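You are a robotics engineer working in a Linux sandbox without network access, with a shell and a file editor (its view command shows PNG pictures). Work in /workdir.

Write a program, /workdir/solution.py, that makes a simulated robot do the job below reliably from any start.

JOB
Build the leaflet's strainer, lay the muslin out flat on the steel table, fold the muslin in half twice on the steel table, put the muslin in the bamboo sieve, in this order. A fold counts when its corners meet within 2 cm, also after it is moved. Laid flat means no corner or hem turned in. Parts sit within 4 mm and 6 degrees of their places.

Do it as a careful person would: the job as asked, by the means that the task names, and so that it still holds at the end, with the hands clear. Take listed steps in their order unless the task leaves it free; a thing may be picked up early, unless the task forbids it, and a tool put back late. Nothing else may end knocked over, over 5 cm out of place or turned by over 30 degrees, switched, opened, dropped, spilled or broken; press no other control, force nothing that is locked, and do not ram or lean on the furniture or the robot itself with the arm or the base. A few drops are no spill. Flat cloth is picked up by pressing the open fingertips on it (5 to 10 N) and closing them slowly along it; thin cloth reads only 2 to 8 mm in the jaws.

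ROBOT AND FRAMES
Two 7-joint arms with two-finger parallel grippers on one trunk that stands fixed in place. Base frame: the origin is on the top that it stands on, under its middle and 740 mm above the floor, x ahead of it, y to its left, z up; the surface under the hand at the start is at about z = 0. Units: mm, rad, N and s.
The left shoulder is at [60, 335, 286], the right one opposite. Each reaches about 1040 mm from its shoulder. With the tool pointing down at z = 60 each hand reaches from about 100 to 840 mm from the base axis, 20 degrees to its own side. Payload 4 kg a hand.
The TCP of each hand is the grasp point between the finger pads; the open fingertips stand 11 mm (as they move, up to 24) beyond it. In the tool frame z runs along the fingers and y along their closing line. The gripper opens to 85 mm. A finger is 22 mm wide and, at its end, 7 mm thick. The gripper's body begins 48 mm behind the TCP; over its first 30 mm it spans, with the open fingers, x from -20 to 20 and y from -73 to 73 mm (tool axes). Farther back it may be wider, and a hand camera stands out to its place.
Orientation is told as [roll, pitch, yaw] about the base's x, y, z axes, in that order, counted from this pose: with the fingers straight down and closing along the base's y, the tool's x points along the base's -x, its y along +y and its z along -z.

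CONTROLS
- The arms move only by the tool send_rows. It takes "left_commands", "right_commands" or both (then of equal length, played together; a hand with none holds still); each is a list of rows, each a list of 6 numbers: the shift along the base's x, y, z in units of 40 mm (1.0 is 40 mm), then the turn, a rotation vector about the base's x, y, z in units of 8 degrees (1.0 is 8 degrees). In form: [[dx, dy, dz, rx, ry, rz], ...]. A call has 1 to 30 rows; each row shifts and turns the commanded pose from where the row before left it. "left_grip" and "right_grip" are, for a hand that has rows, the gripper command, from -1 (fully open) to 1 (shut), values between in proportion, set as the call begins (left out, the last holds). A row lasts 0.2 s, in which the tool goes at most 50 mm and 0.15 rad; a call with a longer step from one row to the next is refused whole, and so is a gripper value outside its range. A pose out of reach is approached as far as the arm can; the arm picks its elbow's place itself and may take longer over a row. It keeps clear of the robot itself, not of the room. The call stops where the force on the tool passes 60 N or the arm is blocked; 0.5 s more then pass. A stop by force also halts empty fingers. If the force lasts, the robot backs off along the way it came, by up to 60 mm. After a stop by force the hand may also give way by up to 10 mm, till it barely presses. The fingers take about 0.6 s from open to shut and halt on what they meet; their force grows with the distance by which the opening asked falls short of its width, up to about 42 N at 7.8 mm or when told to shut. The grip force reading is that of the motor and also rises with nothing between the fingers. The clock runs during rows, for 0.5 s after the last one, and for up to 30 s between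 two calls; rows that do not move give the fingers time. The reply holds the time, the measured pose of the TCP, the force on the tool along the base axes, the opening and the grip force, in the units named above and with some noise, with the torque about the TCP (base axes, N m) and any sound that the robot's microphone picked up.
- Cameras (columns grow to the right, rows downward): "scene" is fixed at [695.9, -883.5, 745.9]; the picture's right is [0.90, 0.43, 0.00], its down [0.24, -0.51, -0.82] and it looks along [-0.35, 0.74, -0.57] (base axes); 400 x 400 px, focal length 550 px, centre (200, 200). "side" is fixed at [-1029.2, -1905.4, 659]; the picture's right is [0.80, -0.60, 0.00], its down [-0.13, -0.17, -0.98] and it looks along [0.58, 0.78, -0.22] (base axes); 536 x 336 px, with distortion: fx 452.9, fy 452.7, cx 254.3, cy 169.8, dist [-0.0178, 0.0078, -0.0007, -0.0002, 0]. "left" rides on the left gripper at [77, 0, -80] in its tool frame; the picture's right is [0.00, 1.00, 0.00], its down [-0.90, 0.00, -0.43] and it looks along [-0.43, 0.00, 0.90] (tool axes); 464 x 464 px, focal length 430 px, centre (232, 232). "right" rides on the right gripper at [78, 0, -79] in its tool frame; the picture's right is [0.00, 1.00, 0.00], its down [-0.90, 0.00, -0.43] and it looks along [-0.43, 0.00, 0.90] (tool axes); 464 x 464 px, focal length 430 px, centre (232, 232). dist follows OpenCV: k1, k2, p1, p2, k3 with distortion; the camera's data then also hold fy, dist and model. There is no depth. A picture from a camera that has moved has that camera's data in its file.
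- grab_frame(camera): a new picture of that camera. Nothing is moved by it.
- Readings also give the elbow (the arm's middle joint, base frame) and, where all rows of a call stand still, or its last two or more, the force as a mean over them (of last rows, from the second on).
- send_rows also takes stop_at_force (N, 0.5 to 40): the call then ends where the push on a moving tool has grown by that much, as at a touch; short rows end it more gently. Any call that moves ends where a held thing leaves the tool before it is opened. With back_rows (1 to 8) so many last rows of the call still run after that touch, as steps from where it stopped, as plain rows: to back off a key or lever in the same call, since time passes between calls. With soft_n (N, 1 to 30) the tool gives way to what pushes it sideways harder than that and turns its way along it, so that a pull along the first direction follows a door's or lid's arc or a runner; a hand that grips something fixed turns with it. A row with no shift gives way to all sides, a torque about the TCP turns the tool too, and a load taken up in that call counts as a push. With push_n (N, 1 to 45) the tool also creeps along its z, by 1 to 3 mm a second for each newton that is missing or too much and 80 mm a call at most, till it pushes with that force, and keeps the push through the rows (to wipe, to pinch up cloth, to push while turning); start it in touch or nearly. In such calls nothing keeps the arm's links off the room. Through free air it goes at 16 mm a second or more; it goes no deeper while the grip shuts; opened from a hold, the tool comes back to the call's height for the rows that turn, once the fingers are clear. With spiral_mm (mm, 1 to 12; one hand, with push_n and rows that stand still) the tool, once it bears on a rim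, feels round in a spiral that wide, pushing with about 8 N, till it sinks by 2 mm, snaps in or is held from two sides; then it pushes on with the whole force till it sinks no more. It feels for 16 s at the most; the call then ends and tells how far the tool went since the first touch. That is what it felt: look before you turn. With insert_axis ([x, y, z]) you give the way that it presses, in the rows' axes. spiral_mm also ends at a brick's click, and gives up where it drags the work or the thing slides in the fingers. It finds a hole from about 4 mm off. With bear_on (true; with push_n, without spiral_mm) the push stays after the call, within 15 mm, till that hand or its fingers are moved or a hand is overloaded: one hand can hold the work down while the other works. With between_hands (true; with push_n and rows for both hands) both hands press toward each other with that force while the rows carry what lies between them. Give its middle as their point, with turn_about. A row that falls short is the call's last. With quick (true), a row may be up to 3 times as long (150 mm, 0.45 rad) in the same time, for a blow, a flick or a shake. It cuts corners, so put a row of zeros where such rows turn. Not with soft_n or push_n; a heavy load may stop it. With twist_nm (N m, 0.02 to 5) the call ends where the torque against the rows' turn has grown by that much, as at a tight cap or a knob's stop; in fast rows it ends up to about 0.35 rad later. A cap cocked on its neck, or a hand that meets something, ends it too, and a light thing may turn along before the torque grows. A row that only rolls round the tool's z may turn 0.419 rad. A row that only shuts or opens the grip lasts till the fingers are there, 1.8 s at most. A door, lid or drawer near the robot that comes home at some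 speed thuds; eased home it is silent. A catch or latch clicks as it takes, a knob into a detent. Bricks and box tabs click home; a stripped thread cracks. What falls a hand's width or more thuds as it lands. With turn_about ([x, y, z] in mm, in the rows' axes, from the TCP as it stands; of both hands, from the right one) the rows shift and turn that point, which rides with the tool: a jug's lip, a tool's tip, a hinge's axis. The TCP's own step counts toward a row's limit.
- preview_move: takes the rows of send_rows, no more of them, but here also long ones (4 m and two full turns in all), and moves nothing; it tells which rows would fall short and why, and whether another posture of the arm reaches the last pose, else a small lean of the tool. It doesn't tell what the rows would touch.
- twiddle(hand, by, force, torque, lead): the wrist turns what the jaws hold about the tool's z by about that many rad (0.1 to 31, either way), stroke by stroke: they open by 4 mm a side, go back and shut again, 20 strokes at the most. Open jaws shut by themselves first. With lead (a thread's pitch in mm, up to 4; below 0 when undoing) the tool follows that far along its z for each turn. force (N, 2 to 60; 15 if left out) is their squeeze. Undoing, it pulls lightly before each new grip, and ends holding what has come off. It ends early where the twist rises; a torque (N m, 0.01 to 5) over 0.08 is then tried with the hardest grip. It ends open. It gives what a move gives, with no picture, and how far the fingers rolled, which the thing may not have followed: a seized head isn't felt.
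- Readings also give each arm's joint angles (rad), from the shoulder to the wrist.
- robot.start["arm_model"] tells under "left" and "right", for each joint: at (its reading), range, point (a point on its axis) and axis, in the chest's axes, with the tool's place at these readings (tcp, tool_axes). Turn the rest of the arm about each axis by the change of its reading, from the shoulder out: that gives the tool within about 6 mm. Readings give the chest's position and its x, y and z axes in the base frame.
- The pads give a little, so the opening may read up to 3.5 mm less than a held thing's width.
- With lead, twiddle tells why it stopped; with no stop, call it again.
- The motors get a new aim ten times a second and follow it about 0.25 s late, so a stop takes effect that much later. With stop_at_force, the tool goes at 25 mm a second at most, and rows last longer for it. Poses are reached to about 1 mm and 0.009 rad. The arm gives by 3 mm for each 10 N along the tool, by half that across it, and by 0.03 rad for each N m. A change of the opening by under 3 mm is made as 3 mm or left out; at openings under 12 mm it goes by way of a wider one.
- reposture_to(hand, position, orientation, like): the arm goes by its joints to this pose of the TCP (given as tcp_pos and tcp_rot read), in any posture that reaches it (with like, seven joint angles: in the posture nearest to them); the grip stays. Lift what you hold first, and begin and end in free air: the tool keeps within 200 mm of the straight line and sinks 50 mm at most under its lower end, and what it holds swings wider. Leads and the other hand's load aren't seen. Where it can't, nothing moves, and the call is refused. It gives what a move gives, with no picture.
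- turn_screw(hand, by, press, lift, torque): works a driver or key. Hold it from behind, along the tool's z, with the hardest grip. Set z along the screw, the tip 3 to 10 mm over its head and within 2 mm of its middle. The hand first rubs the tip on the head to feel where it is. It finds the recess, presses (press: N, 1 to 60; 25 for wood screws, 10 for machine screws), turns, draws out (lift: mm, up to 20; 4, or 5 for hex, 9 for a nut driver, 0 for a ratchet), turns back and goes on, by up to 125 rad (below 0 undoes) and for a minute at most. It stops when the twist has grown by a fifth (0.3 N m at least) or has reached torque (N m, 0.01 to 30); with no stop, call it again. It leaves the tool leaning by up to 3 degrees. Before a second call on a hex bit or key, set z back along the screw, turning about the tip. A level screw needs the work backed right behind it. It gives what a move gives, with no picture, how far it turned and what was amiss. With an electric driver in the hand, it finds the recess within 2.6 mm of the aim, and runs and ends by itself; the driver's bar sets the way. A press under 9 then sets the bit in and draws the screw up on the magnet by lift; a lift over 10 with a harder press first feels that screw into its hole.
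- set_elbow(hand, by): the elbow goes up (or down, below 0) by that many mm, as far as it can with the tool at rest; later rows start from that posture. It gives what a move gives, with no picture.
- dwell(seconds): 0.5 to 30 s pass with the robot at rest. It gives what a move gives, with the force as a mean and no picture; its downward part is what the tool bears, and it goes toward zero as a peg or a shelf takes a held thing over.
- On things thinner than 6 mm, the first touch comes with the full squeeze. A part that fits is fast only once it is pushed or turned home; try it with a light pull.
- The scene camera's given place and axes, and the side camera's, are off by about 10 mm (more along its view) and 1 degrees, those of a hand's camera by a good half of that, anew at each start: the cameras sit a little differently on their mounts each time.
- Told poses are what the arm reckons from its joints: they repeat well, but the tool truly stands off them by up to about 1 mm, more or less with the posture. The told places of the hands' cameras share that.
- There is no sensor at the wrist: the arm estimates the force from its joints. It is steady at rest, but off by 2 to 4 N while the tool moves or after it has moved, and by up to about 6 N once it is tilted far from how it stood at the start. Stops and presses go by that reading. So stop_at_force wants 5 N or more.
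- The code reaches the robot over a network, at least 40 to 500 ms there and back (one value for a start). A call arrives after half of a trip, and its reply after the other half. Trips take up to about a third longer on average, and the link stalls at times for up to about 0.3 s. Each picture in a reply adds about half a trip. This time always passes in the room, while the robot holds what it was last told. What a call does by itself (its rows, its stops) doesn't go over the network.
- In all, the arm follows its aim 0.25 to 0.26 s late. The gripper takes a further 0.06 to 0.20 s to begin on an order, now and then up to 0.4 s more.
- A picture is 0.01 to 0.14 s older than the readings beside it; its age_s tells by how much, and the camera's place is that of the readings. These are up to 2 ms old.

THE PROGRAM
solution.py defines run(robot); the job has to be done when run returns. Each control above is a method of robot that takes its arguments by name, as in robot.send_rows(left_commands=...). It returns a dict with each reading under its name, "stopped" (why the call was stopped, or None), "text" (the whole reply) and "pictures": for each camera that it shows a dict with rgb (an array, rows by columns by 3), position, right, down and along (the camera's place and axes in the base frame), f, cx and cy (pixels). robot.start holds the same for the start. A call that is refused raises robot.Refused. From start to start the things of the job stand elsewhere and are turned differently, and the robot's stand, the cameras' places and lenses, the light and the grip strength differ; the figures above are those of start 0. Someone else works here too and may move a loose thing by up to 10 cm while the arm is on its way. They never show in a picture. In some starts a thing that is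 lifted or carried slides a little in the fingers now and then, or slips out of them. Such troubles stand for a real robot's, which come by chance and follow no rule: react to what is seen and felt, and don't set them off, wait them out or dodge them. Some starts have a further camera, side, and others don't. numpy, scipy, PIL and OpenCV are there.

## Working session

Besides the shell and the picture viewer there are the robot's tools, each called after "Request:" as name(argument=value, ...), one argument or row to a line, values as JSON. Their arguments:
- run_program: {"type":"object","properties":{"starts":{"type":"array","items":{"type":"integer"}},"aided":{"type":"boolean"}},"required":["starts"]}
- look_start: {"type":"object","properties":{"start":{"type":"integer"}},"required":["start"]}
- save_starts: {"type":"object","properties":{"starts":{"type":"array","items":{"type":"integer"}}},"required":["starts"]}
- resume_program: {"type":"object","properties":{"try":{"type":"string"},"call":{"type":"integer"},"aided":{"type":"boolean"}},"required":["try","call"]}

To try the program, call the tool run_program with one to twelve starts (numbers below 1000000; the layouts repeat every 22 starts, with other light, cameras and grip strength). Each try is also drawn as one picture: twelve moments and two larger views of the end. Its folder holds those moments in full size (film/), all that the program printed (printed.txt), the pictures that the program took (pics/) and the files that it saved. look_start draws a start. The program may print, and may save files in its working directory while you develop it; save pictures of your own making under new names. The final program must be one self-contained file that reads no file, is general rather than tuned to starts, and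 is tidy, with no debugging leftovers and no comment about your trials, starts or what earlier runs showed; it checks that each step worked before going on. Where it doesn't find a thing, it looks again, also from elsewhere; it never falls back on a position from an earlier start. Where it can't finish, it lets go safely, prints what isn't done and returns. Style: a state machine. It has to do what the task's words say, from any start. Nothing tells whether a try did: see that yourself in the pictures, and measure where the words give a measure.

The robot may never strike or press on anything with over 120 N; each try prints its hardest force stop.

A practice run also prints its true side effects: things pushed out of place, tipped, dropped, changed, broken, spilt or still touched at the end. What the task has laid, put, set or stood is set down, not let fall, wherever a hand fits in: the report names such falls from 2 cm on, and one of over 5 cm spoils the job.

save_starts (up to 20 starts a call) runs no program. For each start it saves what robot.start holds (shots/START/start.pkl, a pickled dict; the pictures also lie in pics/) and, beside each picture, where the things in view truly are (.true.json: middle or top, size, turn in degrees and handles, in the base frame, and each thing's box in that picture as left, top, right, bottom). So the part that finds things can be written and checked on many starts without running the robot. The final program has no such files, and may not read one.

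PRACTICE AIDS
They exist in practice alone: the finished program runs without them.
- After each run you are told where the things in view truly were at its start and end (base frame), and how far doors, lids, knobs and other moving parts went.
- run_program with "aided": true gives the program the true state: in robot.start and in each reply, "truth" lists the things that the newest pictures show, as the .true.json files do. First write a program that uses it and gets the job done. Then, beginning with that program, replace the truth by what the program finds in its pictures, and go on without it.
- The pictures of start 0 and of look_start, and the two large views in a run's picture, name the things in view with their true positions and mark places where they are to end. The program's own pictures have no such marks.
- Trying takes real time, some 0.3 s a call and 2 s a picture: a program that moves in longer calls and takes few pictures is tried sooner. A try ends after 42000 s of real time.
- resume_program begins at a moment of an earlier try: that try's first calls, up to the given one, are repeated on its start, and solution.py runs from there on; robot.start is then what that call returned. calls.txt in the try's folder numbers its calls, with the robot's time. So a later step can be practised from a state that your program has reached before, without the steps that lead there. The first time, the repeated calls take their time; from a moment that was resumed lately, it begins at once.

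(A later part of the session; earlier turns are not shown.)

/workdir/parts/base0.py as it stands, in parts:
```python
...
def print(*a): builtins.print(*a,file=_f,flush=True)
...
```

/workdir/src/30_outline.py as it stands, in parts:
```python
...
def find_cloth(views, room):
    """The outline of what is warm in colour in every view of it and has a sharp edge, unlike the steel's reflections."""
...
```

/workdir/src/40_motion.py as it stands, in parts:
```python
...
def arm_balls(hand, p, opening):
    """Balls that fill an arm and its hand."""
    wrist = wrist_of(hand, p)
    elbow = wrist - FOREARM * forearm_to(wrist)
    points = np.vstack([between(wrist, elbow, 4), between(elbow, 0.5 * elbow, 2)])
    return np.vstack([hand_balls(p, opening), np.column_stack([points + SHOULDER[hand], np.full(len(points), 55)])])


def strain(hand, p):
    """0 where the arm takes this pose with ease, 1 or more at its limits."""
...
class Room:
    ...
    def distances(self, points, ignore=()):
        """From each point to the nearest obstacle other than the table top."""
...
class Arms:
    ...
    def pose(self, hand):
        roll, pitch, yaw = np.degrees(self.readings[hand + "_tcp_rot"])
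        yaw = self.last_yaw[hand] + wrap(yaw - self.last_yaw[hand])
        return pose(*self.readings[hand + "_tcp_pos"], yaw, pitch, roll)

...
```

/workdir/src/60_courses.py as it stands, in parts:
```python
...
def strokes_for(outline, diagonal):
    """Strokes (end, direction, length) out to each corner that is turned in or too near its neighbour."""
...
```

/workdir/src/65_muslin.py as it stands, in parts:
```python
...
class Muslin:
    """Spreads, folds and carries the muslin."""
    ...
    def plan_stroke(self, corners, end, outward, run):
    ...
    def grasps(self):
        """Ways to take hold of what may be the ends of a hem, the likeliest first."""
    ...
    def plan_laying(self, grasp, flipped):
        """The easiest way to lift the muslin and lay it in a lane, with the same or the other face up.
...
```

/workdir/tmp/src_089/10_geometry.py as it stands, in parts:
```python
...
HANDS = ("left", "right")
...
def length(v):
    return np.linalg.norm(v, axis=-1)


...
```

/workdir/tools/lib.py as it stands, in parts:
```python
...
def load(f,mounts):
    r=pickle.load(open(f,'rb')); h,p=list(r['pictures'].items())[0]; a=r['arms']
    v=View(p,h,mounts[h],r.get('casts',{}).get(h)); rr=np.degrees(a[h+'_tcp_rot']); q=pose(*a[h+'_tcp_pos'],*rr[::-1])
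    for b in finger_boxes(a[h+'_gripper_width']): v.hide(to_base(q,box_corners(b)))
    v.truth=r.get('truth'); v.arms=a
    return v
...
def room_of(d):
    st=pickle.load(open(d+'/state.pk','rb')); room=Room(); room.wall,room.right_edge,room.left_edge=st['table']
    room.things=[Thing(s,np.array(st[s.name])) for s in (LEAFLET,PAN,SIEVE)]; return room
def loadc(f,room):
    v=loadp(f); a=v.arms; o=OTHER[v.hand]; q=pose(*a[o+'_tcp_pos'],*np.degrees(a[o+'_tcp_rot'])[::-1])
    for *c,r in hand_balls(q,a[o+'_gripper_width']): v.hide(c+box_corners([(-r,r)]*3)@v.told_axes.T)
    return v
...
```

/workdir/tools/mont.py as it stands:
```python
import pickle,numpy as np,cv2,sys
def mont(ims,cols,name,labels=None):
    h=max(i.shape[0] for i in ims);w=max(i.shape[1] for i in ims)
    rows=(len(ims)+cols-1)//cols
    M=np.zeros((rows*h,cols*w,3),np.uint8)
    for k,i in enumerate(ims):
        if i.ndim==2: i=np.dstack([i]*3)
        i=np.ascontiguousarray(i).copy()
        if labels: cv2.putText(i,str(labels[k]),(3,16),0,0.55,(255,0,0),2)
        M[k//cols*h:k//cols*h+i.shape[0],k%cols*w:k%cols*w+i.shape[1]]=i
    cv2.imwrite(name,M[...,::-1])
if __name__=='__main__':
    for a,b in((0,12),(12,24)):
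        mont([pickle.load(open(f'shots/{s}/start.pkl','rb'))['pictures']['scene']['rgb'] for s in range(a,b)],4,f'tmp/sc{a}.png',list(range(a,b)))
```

```bash
cd /workdir; cat src/20_vision.py src/30_outline.py
```

```text
# ---------------------------------------------------------------- pictures

@dataclass(frozen=True)
class Grid:
    """A map of the table top: rows run along x, columns along y."""
    low: tuple
    high: tuple
    cell: float

    @cached_property
    def points(self):
        spans = [np.arange(a, b, self.cell) for a, b in zip(self.low, self.high)]
        return np.stack(np.meshgrid(*spans, indexing="ij"), axis=-1)

    def pixel(self, points):
        return ((np.asarray(points)[..., :2] - self.low) / self.cell)[..., ::-1]

    def place(self, pixels):
        return np.asarray(pixels)[..., ::-1] * self.cell + self.low


ROOM = Grid((-100, -620), (800, 700), 3.0)


def sample(image, pixels):
    """The image's values at an array (n, m, 2) of pixels, and 0 outside it."""
    pixels = np.clip(pixels, -1e4, 1e4).astype(np.float32)
    return cv2.remap(image.astype(np.float32), pixels[..., 0], pixels[..., 1], cv2.INTER_LINEAR)


class View:
    """A hand camera's picture, with that camera's mounting error and, once known, its colour cast."""

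    def __init__(self, picture, hand, mount, cast=None):
        self.hand, self.mount, self.known_cast = hand, mount, cast
        self.rgb = np.asarray(picture["rgb"], np.float32)
        self.told_place = np.array(picture["position"], float)
        self.told_axes = np.array([picture["right"], picture["down"], picture["along"]], float).T
        self.focal, self.centre = picture["f"], np.array([picture["cx"], picture["cy"]]) - 0.5
        self.clear = np.zeros(self.rgb.shape[:2], np.uint8)
        self.clear[2:-2, 2:-2] = 1

    def camera(self, mount=None):
        mount = self.mount if mount is None else mount
        return self.told_place + self.told_axes @ mount[:3], self.told_axes @ axes_of(mount)

    def project(self, points, mount=None):
        place, axes = self.camera(mount)
        local = (np.asarray(points) - place) @ axes
        return self.centre + self.focal * local[..., :2] / np.maximum(local[..., 2:], 1.0)

    def rays(self, pixels):
        return unit(at_height((np.asarray(pixels) - self.centre) / self.focal, 1.0) @ self.camera()[1].T)

    def hide(self, points):
        """Leaves out what a solid with these corners covers."""
        place, axes = self.camera()
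        ahead = points[(points - place) @ axes[:, 2] > 15]
        if len(ahead) > 2:
            cv2.fillConvexPoly(self.clear, cv2.convexHull(self.project(ahead).astype(np.int32)), 0)

    def without(self, things):
        """A copy of the view that leaves these things out."""
        view = copy.copy(self)
        view.clear = self.clear.copy()
        for thing in things:
            for solid in thing.solids():
                view.hide(solid)
        return view

    def from_above(self, image, grid, z):
        """The image laid on the plane at height z, and where on it the camera has a clear view."""
        pixels = self.project(at_height(grid.points, z))
        seen = sample(self.clear, pixels) > 0.99
        return sample(image, pixels) * seen, seen

    @cached_property
    def cast(self):
        """The steel's colour in this picture."""
        logs = np.log(cv2.GaussianBlur(self.rgb, (0, 0), 1.0) + 1)
        red, yellow = logs[..., 0] - logs[..., 1], logs[..., 1] - logs[..., 2]
        grey = (self.clear > 0) & (logs[..., 1] > 4) & (self.rgb.max(axis=2) < 245)
        counts, reds, yellows = np.histogram2d(red[grey], yellow[grey], 50, [(-0.2, 0.14), (-0.26, 0.14)])
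        i, j = np.unravel_index(cv2.GaussianBlur(counts, (0, 0), 2).argmax(), counts.shape)
        return np.exp([reds[i:i + 2].mean(), 0, -yellows[j:j + 2].mean()])

    @cached_property
    def balanced(self):
        """The picture, coloured so that the steel is grey."""
        return self.rgb / np.float32(self.cast if self.known_cast is None else self.known_cast)

    @cached_property
    def tint(self):
        """How much redder and how much yellower each pixel is than the steel."""
        r, g, b = cv2.split(np.log(cv2.GaussianBlur(self.balanced, (0, 0), 0.8) + 8))
        return r - g, g - b

    @cached_property
    def warmth(self):
        """Red against blue, little changed by shade."""
        r, _, b = cv2.split(cv2.GaussianBlur(self.balanced, (0, 0), 0.6))
        return (r - b) / (r + b + 250)


def finger_boxes(opening):
    """The room that the two fingers take, in the hand's frame."""
    return [((-15, 15), ((opening / 2 - 3) * side, (opening / 2 + thickness) * side), (opening / 7 + low, 45))
            for side in (-1, 1) for thickness, low in ((20, -27), (45, 0))]


# ---------------------------------------------------------------- rigid parts

@dataclass(frozen=True)
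class Shape:
    name: str
    boxes: tuple               # each as its spans along x, y and z
    period: float              # the turn after which it looks the same
    warm: int = 1              # 1 where it is redder than the steel, -1 where it is bluer
    coloured: Callable = None  # tells from a pixel's tint whether it may be of this part
    bevel: float = 0.0

    @cached_property
    def size(self):
        return np.ptp(np.vstack([box_corners(box) for box in self.boxes]), axis=0)


def batten(bar_y, bar_z, half_width, height, bevel=1.6):
    """A bar with a block at each end."""
    blocks = [(x, (-half_width, half_width), (0.5, height)) for x in ((121, 133.5), (-133.5, -121))]
    return Shape("batten", (((-121, 121), bar_y, bar_z), *blocks), 180, 1,
                 lambda red, yellow: (red > 0.2) & (yellow < red + 0.06), bevel)


PAN = Shape("pan", (((-120, 120), (-95, 95), (0, 75)),), 180, -1,
            lambda red, yellow: red + yellow < -0.35)
SIEVE = Shape("sieve", (((-108, 108), (-108, 108), (0, 42)),), 90, 1,
              lambda red, yellow: (red > 0.08) & (red < 0.4) & (yellow > 0.27) & (yellow > red))
BATTEN = batten((-7.5, 7.5), (0.5, 17), 11.5, 25)
BATTEN_ON_ITS_SIDE = batten((-12.5, 4.5), (4, 19), 12.5, 23)  # with its underside towards -y
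BATTEN_OVERTURNED = batten((-7.5, 7.5), (8, 25), 11.5, 25)
BATTEN_ASLANT = batten((-10, 10), (2, 22), 14, 26, 9)          # half rolled over in a notch
LEAFLET = Shape("leaflet", (((0, 8), (-210, 210), (0, 297)), ((0, 165), (-160, 160), (90, 200))), 360)
LEAFLET_LEAN, LEAFLET_DEPTH = 26, 200

ON_A_TOP = pose(300, 300, 0.01, 60, 0.01, 0.01)     # how far a fit may change each part of a pose
ANYHOW = pose(30, 30, 10, 15, 5, 0.01)
MOUNT_PLAY = pose(6, 6, 8, 0.7, 0.7, 0.7)
AIM_PLAY = pose(0.01, 0.01, 0.01, 0.01, 0.2, 0.2)


@dataclass(eq=False)
class Thing:
    shape: Shape
    pose: np.ndarray
    play: np.ndarray = field(default_factory=ON_A_TOP.copy)
    seen: float = 0.0   # how much of its outline was in view: 1 is once round
    match: float = 0.0  # the share of that which lay on an edge in the picture

    @property
    def found(self):
        return self.seen > 0.45 and self.match > 0.52

    def solids(self, margin=0.0):
        return [to_base(self.pose, box_corners(np.array(box) + [-margin, margin])) for box in self.shape.boxes]


def outline_points(thing, view):
    """Points of the thing's silhouette in its own frame, and their outward normals in the picture."""
    cuts = np.multiply.outer(1 - np.eye(3), [1, -1]) * thing.shape.bevel
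    corners = [np.unique(np.vstack([box_corners(box + cut) for cut in cuts]), axis=0) for box in thing.shape.boxes]
    pixels = [view.project(to_base(thing.pose, c)).astype(np.float32) for c in corners]
    hulls = [cv2.convexHull(p, returnPoints=False)[:, 0] for p in pixels]
    points, normals = [], []
    for k, hull in enumerate(hulls):
        others = [pixels[j][hulls[j]] for j in range(len(hulls)) if j != k]
        for a, b in zip(hull, np.roll(hull, -1)):
            edge = corners[k][b] - corners[k][a]
            count = int(min(length(edge) / 3, length(pixels[k][b] - pixels[k][a]) / 2.5))
            along = corners[k][a] + np.outer((np.arange(count) + 1) / (count + 1), edge)
            normal = -across(unit(pixels[k][b] - pixels[k][a]))
            for point, pixel in zip(along, view.project(to_base(thing.pose, along))):
                if all(cv2.pointPolygonTest(other, tuple(pixel), True) < -2 for other in others):
                    points.append(point)
                    normals.append(normal)
    return np.reshape(points, (-1, 3)), np.reshape(normals, (-1, 2))


def find_edges(thing, view, reach):
    """Pairs the silhouette's points with the colour edges found within `reach` pixels of them."""
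    points, normals = outline_points(thing, view)
    if not len(points):
        return points, normals, normals, 0.0, 0.0
    steps = np.arange(-reach - 1, reach + 1.01, 0.25)
    places = to_base(thing.pose, points)
    pixels = view.project(places)
    strides = normals * np.maximum(1, 330 / length(places - view.told_place))[:, None]
    lines = pixels[:, None] + steps[:, None] * strides[:, None]
    visible = sample(view.clear, lines).min(axis=1) > 0.99
    profile = sample(view.warmth, lines) * thing.shape.warm
    drop = profile[:, :-8] - profile[:, 8:]
    peak = (drop * (1 - 0.4 * np.abs(steps[4:-4]) / reach)).argmax(axis=1)
    height = drop[np.arange(len(drop)), peak]
    near = np.abs(np.arange(drop.shape[1]) - peak[:, None]) <= 8
    weights = np.maximum(drop - 0.5 * height[:, None], 0) * near + 1e-12
    offsets = weights @ steps[4:-4] / weights.sum(axis=1)
    good = visible & (height > 0.014)
    found = pixels + offsets[:, None] * strides
    return points[good], normals[good], found[good], visible.mean(), (good & (np.abs(offsets) < 1.6)).mean()


def fit(things, views, reaches=(14, 7, 4, 3), mount_play=None):
    """Moves the things, and the cameras' mounts if they have play, till the outlines fit the pictures."""
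    mounts = {id(view.mount): view.mount for view in views if mount_play is not None}
    unknowns = [thing.pose for thing in things] + list(mounts.values())
    first = np.array(unknowns)
    play = np.array([thing.play for thing in things] + [mount_play for _ in mounts])

    def misfit(change, edges, reach):
        values = first + change.reshape(-1, 6) * play
        mount_of = dict(zip(mounts, values[len(things):]))
        errors = np.concatenate([
            ((view.project(to_base(values[k], points), mount_of.get(id(view.mount))) - found) * normals).sum(axis=1)
            for k, view, (points, normals, found, _, _) in edges])
        return np.concatenate([errors / (1 + (4 * errors / reach) ** 2) ** 0.35, 2 * change])

    for reach in reaches:
        edges = [(k, view, find_edges(thing, view, reach)) for k, thing in enumerate(things) for view in views]
        change = least_squares(misfit, ((unknowns - first) / play).ravel(), args=(edges, reach),
                               x_scale="jac", max_nfev=12).x
        for unknown, value in zip(unknowns, first + change.reshape(-1, 6) * play):
            unknown[:] = value
    for thing in things:
        seen, hit = np.sum([find_edges(thing, view, 3)[3:] for view in views], axis=0)
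        thing.seen, thing.match = seen, hit / (seen + 1e-9)


def candidates(shape, views, z=0.0, count=3):
    """The likeliest places, by colour and size, of a part that stands at height z."""
    votes, seen = np.zeros((2,) + ROOM.points.shape[:2], np.float32)
    for view in views:
        colour, clear = view.from_above(shape.coloured(*view.tint), ROOM, z + shape.boxes[0][2][1])
        votes += (2 * colour - 1) * clear
        seen += clear
    votes /= np.maximum(seen, 1)
    half = np.array([shape.size[0], np.ptp(shape.boxes[0][1])]) / 2
    offsets = Grid((-180, -180), (181, 181), ROOM.cell).points
    yaws, scores = np.arange(0, shape.period, 3.0), []
    for yaw in yaws:
        beyond = (np.abs(offsets @ axes_of(pose(yaw=yaw))[:2, :2]) - half).max(axis=-1)
        inside, rim = (beyond < 0) & (beyond > -30), (beyond > 5) & (beyond < 20)
        scores.append(cv2.filter2D(votes, -1, (inside / inside.sum() - rim / rim.sum()) / 2,
                                   borderType=cv2.BORDER_CONSTANT))
    best, turn, things = np.max(scores, axis=0), np.argmax(scores, axis=0), []
    while len(things) < count and best.max() > 0.35:
        cell = np.unravel_index(best.argmax(), best.shape)
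        things.append(Thing(shape, pose(*ROOM.points[cell], z, yaws[turn[cell]])))
        local = to_local(things[-1].pose, at_height(ROOM.points, z))[..., :2]
        best[(np.abs(local) < half * [1.5, 1] + 14).all(axis=-1)] = 0
    return things


def find(shape, views, z=0.0, play=ON_A_TOP):
    """All parts of this shape that the views show standing at height z."""
    things = []
    for thing in candidates(shape, views, z):
        thing.play = play
        fit([thing], views)
        if thing.found and all(length((thing.pose - other.pose)[:2]) > 15 for other in things):
            things.append(thing)
    return things


# ---------------------------------------------------------------- the room

def pale(red, yellow):
    return (np.abs(red) < 0.12) & (np.abs(yellow) < 0.22)


# Rows across the leaflet's lower drawings: how far up its face, from where to where, and the colour.
LEAFLET_PRINT = (
    (10, -200, 200, pale), (22, -148, -52, SIEVE.coloured), (25, 110, 200, pale), (44, 85, 148, PAN.coloured),
    (70, -205, -162, pale), (70, -148, -52, SIEVE.coloured), (70, -40, 30, pale), (70, 70, 135, SIEVE.coloured),
    (90, 42, 162, SIEVE.coloured), (90, 170, 205, pale), (114, -148, -52, SIEVE.coloured),
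    (114, 65, 130, SIEVE.coloured), (134, 10, 200, pale))


def mapped(views, coloured, z=0.0):
    """For each place at height z, the share of the views of it that show this colour."""
    maps = [view.from_above(coloured(*view.tint), ROOM, z) for view in views]
    return sum(colour for colour, _ in maps) / np.maximum(sum(np.float32(seen) for _, seen in maps), 1)


def find_leaflet(views):
    """The leaflet, by its drawings."""
    maps = [mapped(views, coloured, up * np.cos(np.radians(LEAFLET_LEAN))) for up, _, _, coloured in LEAFLET_PRINT]
    offsets = Grid((-240, -240), (241, 241), ROOM.cell)
    best, leaflet = 0.7 * len(maps), None
    for yaw in np.arange(-30, 30.1, 1.5):
        face, score = pose(yaw=yaw, pitch=LEAFLET_LEAN), 0.0
        for colour, (up, start, end, _) in zip(maps, LEAFLET_PRINT):
            a, b = np.round(offsets.pixel(to_base(face, [[0, start, up], [0, end, up]]))).astype(int)
            row = cv2.line(np.zeros(offsets.points.shape[:2], np.float32), a, b, 1.0)
            score = score + cv2.filter2D(colour, -1, row / row.sum(), borderType=cv2.BORDER_CONSTANT)
        score = cv2.GaussianBlur(score, (0, 0), 1)
        if score.max() > best:
            face[:2] = ROOM.points[np.unravel_index(score.argmax(), score.shape)]
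            best, leaflet = score.max(), Thing(LEAFLET, face)
    return leaflet


def find_table(views, leaflet):
    """The steel top's far edge (x), and its right and its left edge (y). It mirrors the wall, but reaches past the leaflet."""
    for view in views:
        view.hide(leaflet.solids(8)[0])
    steel = mapped(views, lambda red, yellow: (np.abs(red) < 0.07) & (np.abs(yellow) < 0.24)) > 0.4
    steel = cv2.morphologyEx(steel.astype(np.uint8), cv2.MORPH_OPEN, np.ones((6, 6), np.uint8))
    xs, ys = ROOM.points[steel.sum(axis=1) > 25, 0, 0], ROOM.points[0, steel.sum(axis=0) > 70, 1]
    return (max(*xs, leaflet.pose[0] + LEAFLET_DEPTH), ys.min(), ys.max()) if len(xs) and len(ys) else None


# ---------------------------------------------------------------- the muslin's outline

FINE = Grid((-20, -340), (700, 520), 1.5)


@dataclass
class Tip:
    """A place where the outline comes to a point."""
    place: np.ndarray
    outward: np.ndarray
    angle: float
    index: int


@dataclass
class Outline:
    points: np.ndarray        # 2 mm apart, anticlockwise
    hidden: np.ndarray = ()   # those of them beyond which no camera could see

    @cached_property
    def area(self):
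        return cv2.contourArea(self.points)

    @cached_property
    def middle(self):
        moments = cv2.moments(self.points)
        return np.array([moments["m10"], moments["m01"]]) / moments["m00"]

    @cached_property
    def box(self):
        """The corners of the smallest rectangle round it, anticlockwise, with a long side first."""
        corners = cv2.boxPoints(cv2.minAreaRect(self.points)).astype(float)
        corners = corners[np.argsort(heading((corners - corners.mean(axis=0)).T))]
        return np.roll(corners, -length(np.diff(corners[:3], axis=0)).argmax(), axis=0)

    @cached_property
    def size(self):
        return length(np.diff(self.box[:3], axis=0))

    @cached_property
    def corners(self):
        """Where the lines of its four sides meet, in the order of the box's corners."""
        lines = []
        for a, b in zip(self.box, np.roll(self.box, -1, axis=0)):
            along, inside = (self.points - a) @ (b - a) / length(b - a) ** 2, (self.points - self.middle) @ across(b - a)
            side = self.points[(np.abs(along - 0.5) < 0.38) & (inside < 0)]
            way, point = cv2.fitLine(side, cv2.DIST_HUBER, 0, 0.01, 0.01).reshape(2, 2)
            lines.append(np.cross([*point, 1], [*way, 0]))
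        meetings = np.cross(np.roll(lines, 1, axis=0), lines)
        return meetings[:, :2] / meetings[:, 2:]

    @cached_property
    def sides(self):
        return length(np.roll(self.corners, -1, axis=0) - self.corners)

    @cached_property
    def extremes(self):
        """How far it reaches out at each corner, along both sides: hems may bow inward between these points."""
        axes, places = unit(np.diff(self.box[:3], axis=0)), []
        for corner in self.corners:
            ways, distances = axes * np.sign(axes @ (corner - self.middle))[:, None], length(self.points - corner)
            places.append((self.points[distances < distances.min() + 18] @ ways.T).max(axis=0) @ ways)
        return np.array(places)

    @cached_property
    def dents(self):
        """How far the outline stays from each of its corners. A blunt tip counts for more."""
        short, blunt = (length(places[:, None] - self.points).min(axis=1) for places in (self.corners, self.extremes))
        return np.maximum(short, blunt + 5.5)

    @cached_property
    def tips(self):
        behind, ahead = (unit(sum(np.roll(self.points, way * k, axis=0) - self.points for k in range(8, 22)))
                         for way in (1, -1))
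        angles = (heading(behind.T) - heading(ahead.T)) % 360
        sharpest = np.min([np.roll(angles, k) for k in range(-11, 12)], axis=0)
        return [Tip(self.points[k].astype(float), -unit(behind[k] + ahead[k]), angles[k], k)
                for k in np.flatnonzero((angles == sharpest) & (angles < 155))]

    def stretch(self, first, second):
        """The outline's points from one tip on to another."""
        return np.roll(self.points, -first.index, axis=0)[:(second.index - first.index) % len(self.points) + 1]


def rim_of(mask, grid):
    """Evenly spaced points round the mask's largest patch."""
    rim = max(cv2.findContours(mask, cv2.RETR_EXTERNAL, cv2.CHAIN_APPROX_NONE)[0], key=len)[:, 0]
    points = gaussian_filter1d(grid.place(rim), 1.2, axis=0, mode="wrap")
    run = np.cumsum(length(points - np.roll(points, 1, axis=0)))
    return np.float32(np.column_stack([np.interp(np.arange(0, run[-1], 2), run, v, period=run[-1]) for v in points.T]))


def find_cloth(views, room):
    """The outline of what is warm in colour in every view of it and has a sharp edge, unlike the steel's reflections."""
    x, y = FINE.points.transpose(2, 0, 1)
    on_table = (x < room.wall - 10) & (y < room.left_edge - 6)
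    maps, proofs = [], 0
    for view in views:
        for solid in room.solids():
            view.hide(solid)
        glare = cv2.GaussianBlur(view.rgb[..., 0], (0, 0), 0.8) > 246
        maps.append(view.from_above(np.maximum(view.warmth, np.where(glare, 0.06, -1)), FINE, 2))
        proofs = proofs + view.from_above(2 - glare, FINE, 2)[0]
    seen = on_table & (proofs > 1.5)
    warmth = np.min([np.where(clear, warm, 1) for warm, clear in maps], axis=0) * seen
    disc = cv2.getStructuringElement(cv2.MORPH_ELLIPSE, (9, 9))
    smooth = cv2.GaussianBlur(warmth, (0, 0), 1)
    contrast = np.max([cv2.morphologyEx(cv2.GaussianBlur(warm, (0, 0), 1), cv2.MORPH_GRADIENT, disc)
                       * cv2.erode(np.uint8(clear), disc, iterations=2) for warm, clear in maps], axis=0)
    best, core = 3.0, None
    for level in np.arange(0.015, 0.061, 0.005):
        patches = cv2.morphologyEx(np.uint8((smooth > level) & (smooth < 0.13)), cv2.MORPH_OPEN, np.ones((3, 3)))
        for rim in cv2.findContours(patches, cv2.RETR_EXTERNAL, cv2.CHAIN_APPROX_NONE)[0]:
            score = (np.minimum(contrast[rim[:, 0, 1], rim[:, 0, 0]], 0.06) - 0.025).sum()
            if score > best and cv2.contourArea(rim) * FINE.cell ** 2 > 2500:
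                best, core = score, cv2.fillPoly(np.zeros_like(patches), [rim], 1)
    if core is None:
        return None
    high, low = cv2.dilate(smooth, disc), cv2.erode(smooth, disc)
    edge = (2 * warmth > high + low) & (high - low > 0.025)
    points = rim_of((cv2.dilate(core, disc) & edge) | cv2.erode(core, np.ones((3, 3))), FINE)
    hidden = sample(cv2.erode(np.uint8(seen), disc), FINE.pixel(points)[None])[0] < 0.5
    return Outline(points, points[hidden])


def find_cloth_in(sieve, view):
    """The outline of what covers the sieve, as far as its rim, or None."""
    grid = Grid(tuple(sieve.pose[:2] - 130), tuple(sieve.pose[:2] + 130), 1.5)
    within = np.abs(to_local(sieve.pose, at_height(grid.points, sieve.pose[2]))).max(axis=-1) < 113
    cloth = within & (view.from_above(pale(*view.tint), grid, sieve.pose[2] + 8)[0] > 0.5)
    cloth = cv2.morphologyEx(np.uint8(cloth), cv2.MORPH_OPEN, np.ones((5, 5)))
    return Outline(rim_of(cloth, grid)) if cloth.sum() * grid.cell ** 2 > 2500 else None


def sharp_edges(view, grid):
    """The points of the grid that lie on a long, sharp edge. The steel's reflections are blurred."""
    light = sample(np.sqrt(view.balanced) @ [2, 0, -1], view.project(at_height(grid.points, 0)))
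    fine, coarse = (np.hypot(*np.gradient(cv2.GaussianBlur(light, (0, 0), width))) for width in (1.3, 4))
    _, labels, stats, _ = cv2.connectedComponentsWithStats(np.uint8(fine - coarse > 0.09))
    return grid.points[(labels > 0) & (stats[labels, cv2.CC_STAT_AREA] > 60)]


def hem_beyond(view, point, outward, reach):
    """How far beyond the point the outermost sharp edge lies in a close view, or None."""
    steps = np.arange(-reach, reach, 0.3)
    lines = point + steps[:, None] * outward + np.arange(-8.5, 9, 0.5)[:, None, None] * across(outward)
    pixels = view.project(at_height(lines, 2))
    colours = sample(np.sqrt(view.balanced), pixels).reshape(7, 5, -1, 3).mean(axis=1)
    colours += 2 * (colours - colours.mean(axis=2, keepdims=True))
    fine, coarse = (gaussian_filter1d(colours, width, axis=1, order=1) for width in (2, 9))
    visible = cv2.erode(sample(view.clear, pixels), np.ones((1, 15))).reshape(7, 5, -1).min(axis=1) > 0.99
    found = []
    for sharpness in (length(fine) - length(coarse)) * visible:
        peaks, _ = find_peaks(sharpness, height=max(0.15, 0.2 * sharpness.max()))
        found.extend(steps[peaks[-1:]])
    if len(found) > 3 and np.sort(np.abs(found - np.median(found)))[3] < 3:
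        return np.median(found)
    return None
```

```bash
cd /workdir; cat tools/ds.py | head -40; ls runs | tail -14; cat tools/moved.py; ls runs/092_start180 | head -20; grep -n "" runs/092_start180/calls.txt | sed -n 417,445p | cut -c1-200
```

```text
# dataset of folds: ds.py RUN... -> tmp/ds.pk (appends)
exec(open('/workdir/tools/lib.py').read())
import json,os
DS=pickle.load(open('/workdir/tmp/ds.pk','rb')) if os.path.exists('/workdir/tmp/ds.pk') else {}
def outl(d,room,l):
    n=int(l[1:].split()[0]); k=int(l.split('LOOK ')[1].split()[0])
    fs=[x for x in sorted(glob.glob(d+'/p*.pkl')) if int(x.split('/p')[-1][:-4])<=n][-k:]
    o=find_cloth([loadc(x,room) for x in fs],room); return o.points,fs
for d in sorted(sum((glob.glob(f'/workdir/runs/{a}*') for a in sys.argv[1:]),[])):
    on=None; C0=None; room=room_of(d)
    for l in open(d+'/log.txt'):
        b=l.split('] ',1)[-1]; m=re.search(r'\[\[[-\d, \[\]]*?\]\]',b); C=m and np.array(json.loads(m[0]),float)
        if b.startswith('LOOK') and C is not None:
            if on is not None and C0 is not None:
                key=(d[-12:],on[2])
                if key not in DS: DS[key]=dict(k=on[0],ends=on[1],C0=C0,C1=C,g=g,off=off,o0=outl(d,room,l0),o1=outl(d,room,l),hems=hems,d=d)
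            on=None; C0=C; l0=l
        elif b.startswith('FOLD') and 'None' not in b: hems=[]; on=int(b[5]),np.array([float(x) for x in re.findall(r'-?\d+\.?\d*',b[b.rindex('([['):])[:4]]).reshape(2,2),int(l[1:].split()[0])
        elif b.startswith('hems'): hems.append(eval(b[5:]))
        elif b.startswith('pinched'): x=[float(x) for x in re.findall(r'-?\d+\.?\d*',b)]; g,off=x[:2],x[2:]
        elif b.startswith(('SETBACK','PROPPED')): on=None
pickle.dump(DS,open('/workdir/tmp/ds.pk','wb')); print(len(DS))
090_start175
091_start175
092_start176
092_start178
092_start179
092_start180
092_start181
092_start182
092_start183
092_start184
092_start185
092_start186
092_start187
092_start188
# reports when the pan / seated parts / leaflet changed place (aided runs)
import pickle,glob,sys,numpy as np
for d in sys.argv[1:]:
    last={}; out=[]
    for f in sorted(glob.glob(d+'/p*.pkl'),key=lambda f:int(f.split('/p')[-1][:-4])):
        for t in pickle.load(open(f,'rb')).get('truth') or []:
            if 'centre' in t and (t['name'] in('blue syrup pan','strainer leaflet') or t['name']=='bamboo sieve' and 100<t['centre'][2]<106):
                v=np.array(t['centre']+[t['yaw']%90 if abs(t['yaw']%90-45)<25 else (t['yaw']+45)%90-45]); n=t['name'].split()[-1]
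                if n in last and np.abs(v-last[n]).max()>1.1: out.append(f"{f.split('/p')[-1][:-4]}:{n}{(v-last[n]).astype(int).tolist()}"); last[n]=v
                last.setdefault(n,v)
    if out: print(d,*out)
calls.txt
film
film.png
log.txt
p004.pkl
p005.pkl
p007.pkl
p008.pkl
p010.pkl
p011.pkl
p013.pkl
p014.pkl
p017.pkl
p018.pkl
p022.pkl
p024.pkl
p026.pkl
p027.pkl
p029.pkl
p030.pkl
417:417 1118.2 s send_rows
418:418 1118.6 s grab_frame
419:419 1119.2 s grab_frame
420:420 1129.3 s send_rows
421:421 1131.0 s send_rows
422:422 1132.6 s send_rows
423:423 1137.3 s send_rows
424:424 1139.1 s send_rows
425:425 1148.7 s send_rows
426:426 1150.7 s send_rows
427:427 1152.4 s send_rows
428:428 1154.0 s send_rows
429:429 1158.6 s send_rows
430:430 1160.4 s send_rows
431:431 1163.7 s send_rows
432:432 1165.4 s send_rows
433:433 1167.1 s send_rows
434:434 1172.0 s send_rows
435:435 1173.9 s send_rows
436:436 1181.6 s send_rows
437:437 1184.8 s send_rows
438:438 1186.5 s send_rows
439:439 1188.2 s send_rows
440:440 1191.7 s send_rows
441:441 1193.5 s send_rows
442:442 1196.7 s send_rows
443:443 1197.0 s grab_frame
444:444 1197.6 s grab_frame
445:445 1204.1 s send_rows
```

```bash
cd /workdir; awk -F'[][ ]' '$2>=405 && $2<=446' runs/092_start180/log.txt | cut -c1-330; echo; awk -F'[][ ]' '$2>=555 && $2<=577' runs/092_start187/log.txt | cut -c1-330; echo;  awk -F'[][ ]' '$2>=163 && $2<=176' runs/092_start183/log.txt | cut -c1-400
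```

```text
[405 t1084 r3406] off [([ 1.2, -0.5]), ([0.2, 0.3])]
[406 t1086 r3412] off [([-0.7, -0. ]), ([0.9, 1.9])]
[407 t1088 r3419] pinched [1.7, 2.0] [([-0.2,  1. ]), ([0.5, 1.9])]
[411 t1100 r3469] stretch 259 250.98 [1.7, 2.0]
[415 t1110 r3511] STATE ASSESS
[419 t1118 r3520] LOOK 2 0.95 [312.1 310.9 310.  302.1] [12.  13.7 13.7 11.3] [349.5 248.5] [([[502, 396, 3], [492, 96, 1], [199, 92, 1], [200, 398, 1]], 14.0, 0.95, [293, 300, 302, 306, 420, 429])]
[419 t1118 r3520] STATE SMOOTH
[419 t1118 r3520] PASS 0
[423 t1137 r3564] stroke None right [488.2 159.7  25.7 185.3   6.   -6. ] [ 0.9 -0.5  1.8 -0.2  0.2 -0.1] [ 0.6  4.3 -0.1] [-1.6 -0.1 11.7]
[429 t1159 r3615] stroke None left [433.5 106.4  24.   88.5   0.    0. ] [ 0.2 -0.8  3.2  0.4  0.3 -0. ] [1.2 0.9 0.8] [-0.3  1.4 11.2]
[434 t1172 r3655] stroke None left [434.7 387.3  24.   90.1   0.    0. ] [ 1.1 -0.7  2.9  0.1  0.1 -0.1] [ 0.   0.4 -1.8] [-0.6  1.4 11.6]
[440 t1192 r3698] stroke stopped in row 13 (left hand): the force on the tool changed by as much as was asked; the commanded pose now lies on the row's line, as far along as the tool got left [492.4 329.9  24.  179.3   0.    0. ] [ -0.9 -43.3   1.6  -0.6   0.    0.6] [ 0.3 -2.3  0.4] [-1.7  5.  11.9]
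[441 t1194 r3705] STATE ASSESS
[444 t1197 r3709] LOOK 2 0.88 [282.4 300.3 294.5 301.8] [13.9 19.7  9.6 11.2] [358.4 252.7] [([[527, 392, 1], [519, 119, 5], [220, 97, 1], [218, 400, 1]], 31.0, 0.88, [273, 300, 303, 309, 412, 426])]
[444 t1197 r3709] STATE SMOOTH
[444 t1197 r3709] PASS 1

[555 t1538 r4646] STATE ASSESS
[558 t1554 r4659]    ! reposture_to []
[560 t1554 r4660] LOOK 2 0.93 [309.5 291.3 305.6 313.6] [ 6.2 10.4  7.9  9.1] [385.4 232.4] [([[227, 75, 6], [244, 386, 1], [554, 375, 1], [521, 80, 3]], 12.0, 0.93, [294, 297, 310, 312, 413, 444])]
[560 t1554 r4660] STATE SMOOTH
[560 t1554 r4660] PASS 0
[565 t1577 r4728] stroke None right [522.7 169.9  24.  356.7   0.    0. ] [ 0.5 -0.9  1.6 -0.   0.   0.2] [-0.2  0.6  2.4] [ 0.4 -0.1 11.8]
[571 t1597 r4781] stroke None left [530.  298.   24.  176.7   0.    0. ] [ 0.9 -0.7  2.4 -0.2  0.2 -0.2] [ 2.6  1.7 -0.2] [-3.3 -4.3 11. ]
[572 t1599 r4786] STATE ASSESS
[575 t1602 r4791] LOOK 2 0.94 [307.9 294.7 306.2 312.1] [ 6.1 10.   8.5  8.9] [386.  231.3] [([[227, 75, 6], [244, 386, 1], [554, 374, 1], [525, 66, 1]], 12.0, 0.94, [298, 309, 310, 312, 426, 443])]
[575 t1602 r4791] STATE FOLD
[575 t1602 r4791] FOLD 0 0.11 ([([177.3,   0. ,   0. ]), ([177.3,  -6. ,   0. ])], [([180.,   0., -22.]), ([180.,  -6., -34.])], (([[541.8, 220.7],       [234.4, 235.1]]), ([400., 323.]), 270))

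[164 t385 r907] STATE ASSESS
[167 t389 r911] LOOK 2 0.74 [243.1 269.6 323.9 264. ] [ 8.8 14.9 25.5  8.2] [310.5 233.4] [([[378, 142, 10], [446, 360, 13], [152, 337, 3], [209, 121, 1]], 22.0, 0.74, [171, 223, 228, 295, 299, 337])]
[167 t389 r911] STATE LAY_OUT
[167 t389 r911] PAIR [(0.97), (1.36), (1.72)]
[167 t389 r912] GRASP 0 False  270 [310. 248.]
[169 t398 r922] off [([ 0.7, -3.8]), ([ 0.6, -3.9])]
[170 t400 r932]    ! send_rows ['the left forearm leant on something, up to 16 N']
[170 t400 r932] off [([1.2, 3.4]), ([0.2, 2.1])]
[171 t403 r954]    ! send_rows ['the right forearm leant on something, up to 60 N', 'hardest press of base, trunk or arm so far: 61 N', 'stops so far: 1', 'stopped in row 1 (right hand): the arm was blocked (forearm on the other arm); the commanded pose is now the measured one']
[171 t403 r954] SETBACK stopped in row 1 (right hand): the arm was blocked (forearm on the other arm); the commanded pose is now the measured one
[172 t404 r963]    ! send_rows ['the right forearm leant on something, up to 5 N', 'hardest press of base, trunk or arm so far: 61 N', 'stops so far: 1']
[173 t406 r972]    ! send_rows ['hardest press of base, trunk or arm so far: 61 N', 'stops so far: 1']
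[174 t407 r977]    ! send_rows ['hardest press of base, trunk or arm so far: 61 N', 'stops so far: 1']
[175 t412 r981]    ! send_rows ['hardest press of base, trunk or arm so far: 61 N', 'stops so far: 1']
[175 t412 r981] STATE ASSESS
[176 t415 r985]    ! send_rows ['hardest press of base, trunk or arm so far: 61 N', 'stops so far: 1']
```

```bash
cd /workdir; cat tools/lib.py; python3 - <<'E'
import pickle,numpy as np
for d,ps in (('180',(419,444)),('187',(560,575)),('181',(133,169))):
    s=pickle.load(open(f'runs/092_start{d}/state.pk','rb')); print(d,'leaflet',s['leaflet'],s['table'])
    for p in ps:
        r=pickle.load(open(f'runs/092_start{d}/p{p}.pkl','rb'))
        print([ {k:v for k,v in t.items() if k!='box'} for t in r['truth'] if 'leaflet' in t['name']])
E
grep -c . runs/092_start180/printed.txt; cat runs/092_start180/printed.txt | tail
```

```text
import glob,pickle,sys,time
sys.path.insert(0,'/workdir/tools')
from mont import mont
for f in sorted(glob.glob('/workdir/src/[1-8]*.py')): exec(compile(open(f).read(),f,'exec'))
np.set_printoptions(precision=1,suppress=True,linewidth=200)
def load(f,mounts):
    r=pickle.load(open(f,'rb')); h,p=list(r['pictures'].items())[0]; a=r['arms']
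    v=View(p,h,mounts[h],r.get('casts',{}).get(h)); rr=np.degrees(a[h+'_tcp_rot']); q=pose(*a[h+'_tcp_pos'],*rr[::-1])
    for b in finger_boxes(a[h+'_gripper_width']): v.hide(to_base(q,box_corners(b)))
    v.truth=r.get('truth'); v.arms=a
    return v
def draw(v,things,sc=1):
    im=cv2.resize(v.rgb.astype(np.uint8),None,fx=sc,fy=sc,interpolation=cv2.INTER_CUBIC)
    m=cv2.resize(v.clear,im.shape[1::-1])==0; im[m]=im[m]//2+np.array([0,60,0],np.uint8)
    for t in things:
        P,_=outline_points(t,v)
        for p in v.project(to_base(t.pose,P)): cv2.circle(im,tuple(int(x) for x in np.clip((p+.5)*sc,-1e4,1e4)),0 if sc<1.5 else 1,(0,255,0),-1)
    return im
def loadp(f):
    r=pickle.load(open(f,'rb')); return load(f,r['mounts'])
def tr(v,name): return [t for t in v.truth if name in t['name'] and 'centre' in t]
def room_of(d):
    st=pickle.load(open(d+'/state.pk','rb')); room=Room(); room.wall,room.right_edge,room.left_edge=st['table']
    room.things=[Thing(s,np.array(st[s.name])) for s in (LEAFLET,PAN,SIEVE)]; return room
def loadc(f,room):
    v=loadp(f); a=v.arms; o=OTHER[v.hand]; q=pose(*a[o+'_tcp_pos'],*np.degrees(a[o+'_tcp_rot'])[::-1])
    for *c,r in hand_balls(q,a[o+'_gripper_width']): v.hide(c+box_corners([(-r,r)]*3)@v.told_axes.T)
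    return v
def ortho(views,o,c=None,half=260,cell=1.6):
    c=np.round(o.middle if c is None else c); G=Grid(tuple(c-half),tuple(c+half),cell)
    ms=[(sample(v.balanced,v.project(at_height(G.points,2))),v.from_above(v.warmth,G,2)[1]) for v in views]
    im=ms[0][0]*0.5
    for a,s in ms[::-1]: im[s]=a[s]
    im=np.clip(im,0,255).astype(np.uint8); P=lambda p:tuple(np.round(G.pixel(p)).astype(int).tolist())
    if o is not None and cell>1.3:
        for p in o.points[::2]: cv2.circle(im,P(p),0,(0,255,0),-1)
        for p in o.hidden: cv2.circle(im,P(p),1,(255,128,0),-1)
        for t in o.tips: cv2.line(im,P(t.place),P(t.place+t.outward*(170-t.angle)/3),(255,255,0),1)
    for t in tr(views[0],'muslin') if views[0].truth else []:
        for i,q in enumerate(t.get('own_corners',[])): cv2.circle(im,P(q),4,[(255,0,0),(0,200,0),(0,0,255),(255,0,255)][i],1)
    return im[::-1,::-1].copy()
180 leaflet [ 497.  -134.     0.     1.5   26.     0. ] (np.float64(704.0), np.float64(-455.0), np.float64(448.0))
[{'name': 'strainer leaflet', 'centre': [591.0, -132.0, 133.0], 'size': [420.0, 193.0, 265.0], 'yaw': -88.0, 'tilt': 0, 'foot_top_z': [0.0, 265.0]}]
[{'name': 'strainer leaflet', 'centre': [593.0, -148.0, 133.0], 'size': [420.0, 193.0, 265.0], 'yaw': -86.0, 'tilt': 0, 'foot_top_z': [0.0, 265.0]}]
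187 leaflet [ 509.  -158.     0.    -1.5   26.     0. ] (np.float64(728.0), np.float64(-455.0), np.float64(448.0))
[{'name': 'strainer leaflet', 'centre': [605.0, -160.0, 133.0], 'size': [420.0, 193.0, 265.0], 'yaw': -92.0, 'tilt': 0, 'foot_top_z': [0.0, 265.0]}]
[{'name': 'strainer leaflet', 'centre': [603.0, -179.0, 133.0], 'size': [420.0, 193.0, 265.0], 'yaw': -90.0, 'tilt': 0, 'foot_top_z': [0.0, 265.0]}]
181 leaflet [ 482.  -128.     0.    -1.5   26.     0. ] (np.float64(713.0), np.float64(-455.0), np.float64(448.0))
[{'name': 'strainer leaflet', 'centre': [577.0, -129.0, 133.0], 'size': [420.0, 193.0, 265.0], 'yaw': -91.0, 'tilt': 0, 'foot_top_z': [0.0, 265.0]}]
[{'name': 'strainer leaflet', 'centre': [578.0, -131.0, 133.0], 'size': [420.0, 193.0, 265.0], 'yaw': -91.0, 'tilt': 0, 'foot_top_z': [0.0, 265.0]}]
3
ADD_BATTEN: stopped in row 5 (right hand): the held thing left the tool; the commanded pose is now the measured one
ADD_BATTEN: the fingers met something above the batten
Done.
```

```bash
cd /workdir; cat > tmp/e1.py <<'E'
exec(open('/workdir/tools/lib.py').read())
def note(*a): pass
for d,ps in (('180',(418,419)),('187',(559,560))):
    d=f'runs/092_start{d}'; room=room_of(d)
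    M=Muslin(None,room); M.outline=find_cloth([loadc(f'{d}/p{p}.pkl',room) for p in ps],room)
    for st in strokes_for(M.outline,False):
        pl=M.plan_stroke(M.outline.corners,*st)
        s,h,(a,b)=pl
        print(d,st,s,a[s],b[s],'hold',a[h],b[h])
        for nm,p,hh in (('first',a[s],s),('last',b[s],s),('hold',a[h],h)):
            B=arm_balls(hh,p,0); D=room.distances(B[:,:3])-B[:,3]; print('   ',nm,D.argmin(),D.min().round(1),B[D.argmin()])
E
python3 tmp/e1.py; sed -n 1,12p runs/092_start187/calls.txt >/dev/null; ls runs/092_start187/film
```

```text
runs/092_start180 (array([489.4,  71.9]), array([-0., -1.]), np.float64(90.57479206336619)) right [488.2 159.7  25.7 185.3   6.   -6. ] [479.8  74.   26.4 167.3  24.    0. ] hold [452.3 306.4  25.7 132.    6.    6. ] [452.7 306.4  25.7 126.    6.    6. ]
    first 12 30.5 [486.4 104.   91.9  22. ]
    last 10 7.1 [482.7  75.4  20.9  10. ]
    hold 20 56.1 [190.4 340.6 451.1  55. ]
runs/092_start180 (array([521.6, 104.1]), array([ 1., -0.]), np.float64(88.13004585550321)) left [433.5 106.4  24.   88.5   0.    0. ] [516.8 109.1  26.9  88.5  12.  -12. ] hold [292.2 150.9  25.  342.5  -6.    0. ] [292.2 150.9  25.  342.5  -6.    0. ]
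    first 8 36.4 [481.5 105.2  96.   22. ]
    last 14 21.8 [516.  107.8  20.7  10. ]
    hold 20 49.7 [ 120.  -187.4  423.5   55. ]
runs/092_start180 (array([527.1, 387.5]), array([1., 0.]), np.float64(92.45564781528984)) left [434.7 387.3  24.   90.1   0.    0. ] [527.1 387.5  24.   90.1   0.    0. ] hold [293.  344.   25.7 376.1  -6.    6. ] [295.4 344.6  24.7 376.1   0.    6. ]
    first 20 59.1 [185.5 352.5 454.1  55. ]
    last 20 43.6 [204.1 351.2 438.6  55. ]
    hold 19 72.4 [150.5 -61.  414.3  55. ]
runs/092_start180 (array([493.5, 420.5]), array([0., 1.]), np.float64(90.6219490313139)) left [492.4 329.9  24.  179.3   0.    0. ] [493.5 420.5  24.  179.3   0.    0. ] hold [450.3 187.9  25.   79.4  -6.    0. ] [450.6 187.9  25.   85.4  -6.    0. ]
    first 20 50.7 [197.2 333.4 445.7  55. ]
    last 20 49.0 [196.5 361.9 444.   55. ]
    hold 20 71.1 [ 171.  -193.2  395.1   55. ]
runs/092_start187 (array([515.6,  46.9]), array([-0.1, -1. ]), np.float64(123.26473115145473)) right [522.7 169.9  24.  356.7   0.    0. ] [510.7  55.9  27.5 344.7 -18.  -18. ] hold [490.2 314.4  25.  282.7  -6.    0. ] [490.2 314.4  25.  282.7  -6.    0. ]
    first 8 58.2 [519.9 122.   96.   22. ]
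    last 14 1.7 [512.6  55.4  21.4  10. ]
    hold 20 52.0 [195.5 338.5 447.   55. ]
runs/092_start187 (array([536.8, 416. ]), array([0.1, 1. ]), np.float64(118.16986168595716)) left [530.  298.   24.  176.7   0.    0. ] [536.8 416.   24.  176.7   0.    0. ] hold [481.4 158.1  25.   76.8  -6.    0. ] [481.4 158.1  25.   76.8  -6.    0. ]
    first 20 43.3 [204.8 323.6 438.3  55. ]
    last 20 43.8 [205.8 359.8 435.8  55. ]
    hold 20 70.5 [ 179.7 -201.6  396.5   55. ]
00_0s.png
01_56s.png
02_98s.png
03_164s.png
04_261s.png
05_422s.png
06_593s.png
07_819s.png
08_1018s.png
09_1263s.png
10_1486s.png
11_1749s.png
```

```bash
cd /workdir; cat > tmp/e2.py <<'E'
exec(open('/workdir/tools/lib.py').read())
def note(*a): pass
V=dict(flip=0,edge=0.5)
d='runs/092_start183'; room=room_of(d)
M=Muslin(None,room); vs=[loadc(f'{d}/p{p}.pkl',room) for p in (166,167)]; M.outline=find_cloth(vs,room)
print({k:v for k,v in vs[0].arms.items() if 'joint' in k or 'elbow' in k or 'tcp' in k})
for h in HANDS:
    a=vs[0].arms; q=pose(*a[h+'_tcp_pos'],*np.degrees(a[h+'_tcp_rot'])[::-1]); print(h,arm_balls(h,q,36)[-3])
for g in M.grasps():
    pl=M.plan_laying(g,False)
    if pl: break
up=pl[0]
for ps in up[:4]:
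    print(ps)
    B=[arm_balls(h,ps[h],36) for h in HANDS]
    D=length(B[0][:,None,:3]-B[1][:,:3])-B[0][:,None,3]-B[1][:,3]
    i,j=np.unravel_index(D.argmin(),D.shape); print(D.min(),i,j,B[0][i],B[1][j],'elbows',B[0][-3],B[1][-3],[strain(h,ps[h]) for h in HANDS])
    print(np.sort(D[[5,6,15,16,17,18]][:,[5,6,15,16,17,18]].ravel())[:3])
E
python3 tmp/e2.py; ls runs/092_start183/film
```

```text
{'left_tcp_pos': [395.2, 290.6, 439.0], 'left_tcp_rot': [0.0, 0.096, -2.538], 'left_joint angles': [0.679, -0.005, 0.506, 1.445, 0.07, 1.632, -0.771], 'left_elbow': [65.0, 333.9, 707.0], 'right_tcp_pos': [445.2, 14.5, 417.4], 'right_tcp_rot': [-0.004, -0.042, 2.532], 'right_joint angles': [0.883, 0.543, 0.421, 0.794, -0.262, 1.85, -1.196], 'right_elbow': [204.0, -164.0, 645.0], "left joints allow a turn about the tool's z of": [3.84, -2.269], "right joints allow a turn about the tool's z of": [2.094, -4.538]}
left [ 65.3 334.  707.   55. ]
right [ 225.6 -192.1  645.7   55. ]
{'right': array([196. , 101.7,  25.4,  99. , -42. ,  -2. ]), 'left': array([166.4, 292.1,  25.4, 102.4, -42. ,  -2. ])}
32.20965986350407 18 18 [213.9  63.3 568.4  55. ] [236.8 -77.  567.8  55. ] elbows [213.9  63.3 568.4  55. ] [236.8 -77.  567.8  55. ] [np.float64(0.30600556607462925), np.float64(0.4275089080665048)]
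[32.2 44.8 57.5]
{'right': array([197.7, 101.9,  25.4, 105. , -42. ,  -2. ]), 'left': array([166.4, 292.1,  25.4, 102.4, -42. ,  -2. ])}
34.40638531947498 5 1 [196.4 110.5 229.6  48. ] [203.7  65.5 133.5  24. ] elbows [213.9  63.3 568.4  55. ] [250.6 -88.6 569.2  55. ] [np.float64(0.30600556607462925), np.float64(0.06088806670795495)]
[46.3 55.4 64.5]
{'right': array([197.7, 101.9,  85.4, 105. , -42. ,  -2. ]), 'left': array([166.4, 292.1,  85.4, 102.4, -42. ,  -2. ])}
34.40638531947501 5 1 [196.4 110.5 289.6  48. ] [203.7  65.5 193.5  24. ] elbows [181.5 120.5 627.3  55. ] [ 211.9 -138.6  626.    55. ] [np.float64(0.30774292363836364), np.float64(0.06256094032211826)]
[68.3 82.8 96.8]
{'right': array([197.5, 106.1, 356.3, 105.1, -30. ,   0. ]), 'left': array([165.6, 296.2, 356.3,  99.1, -30. ,   0. ])}
35.184946265206605 7 1 [213.1 177.1 463.   26. ] [201.   93.  469.7  24. ] elbows [ 19.1 395.2 700.7  55. ] [  79.8 -302.6  705.3   55. ] [np.float64(0.41553973377753906), 0.0]
[74.8 82.7 96.6]
00_0s.png
01_42s.png
02_86s.png
03_131s.png
04_185s.png
05_261s.png
06_327s.png
07_460s.png
08_638s.png
09_792s.png
10_932s.png
11_1071s.png
```

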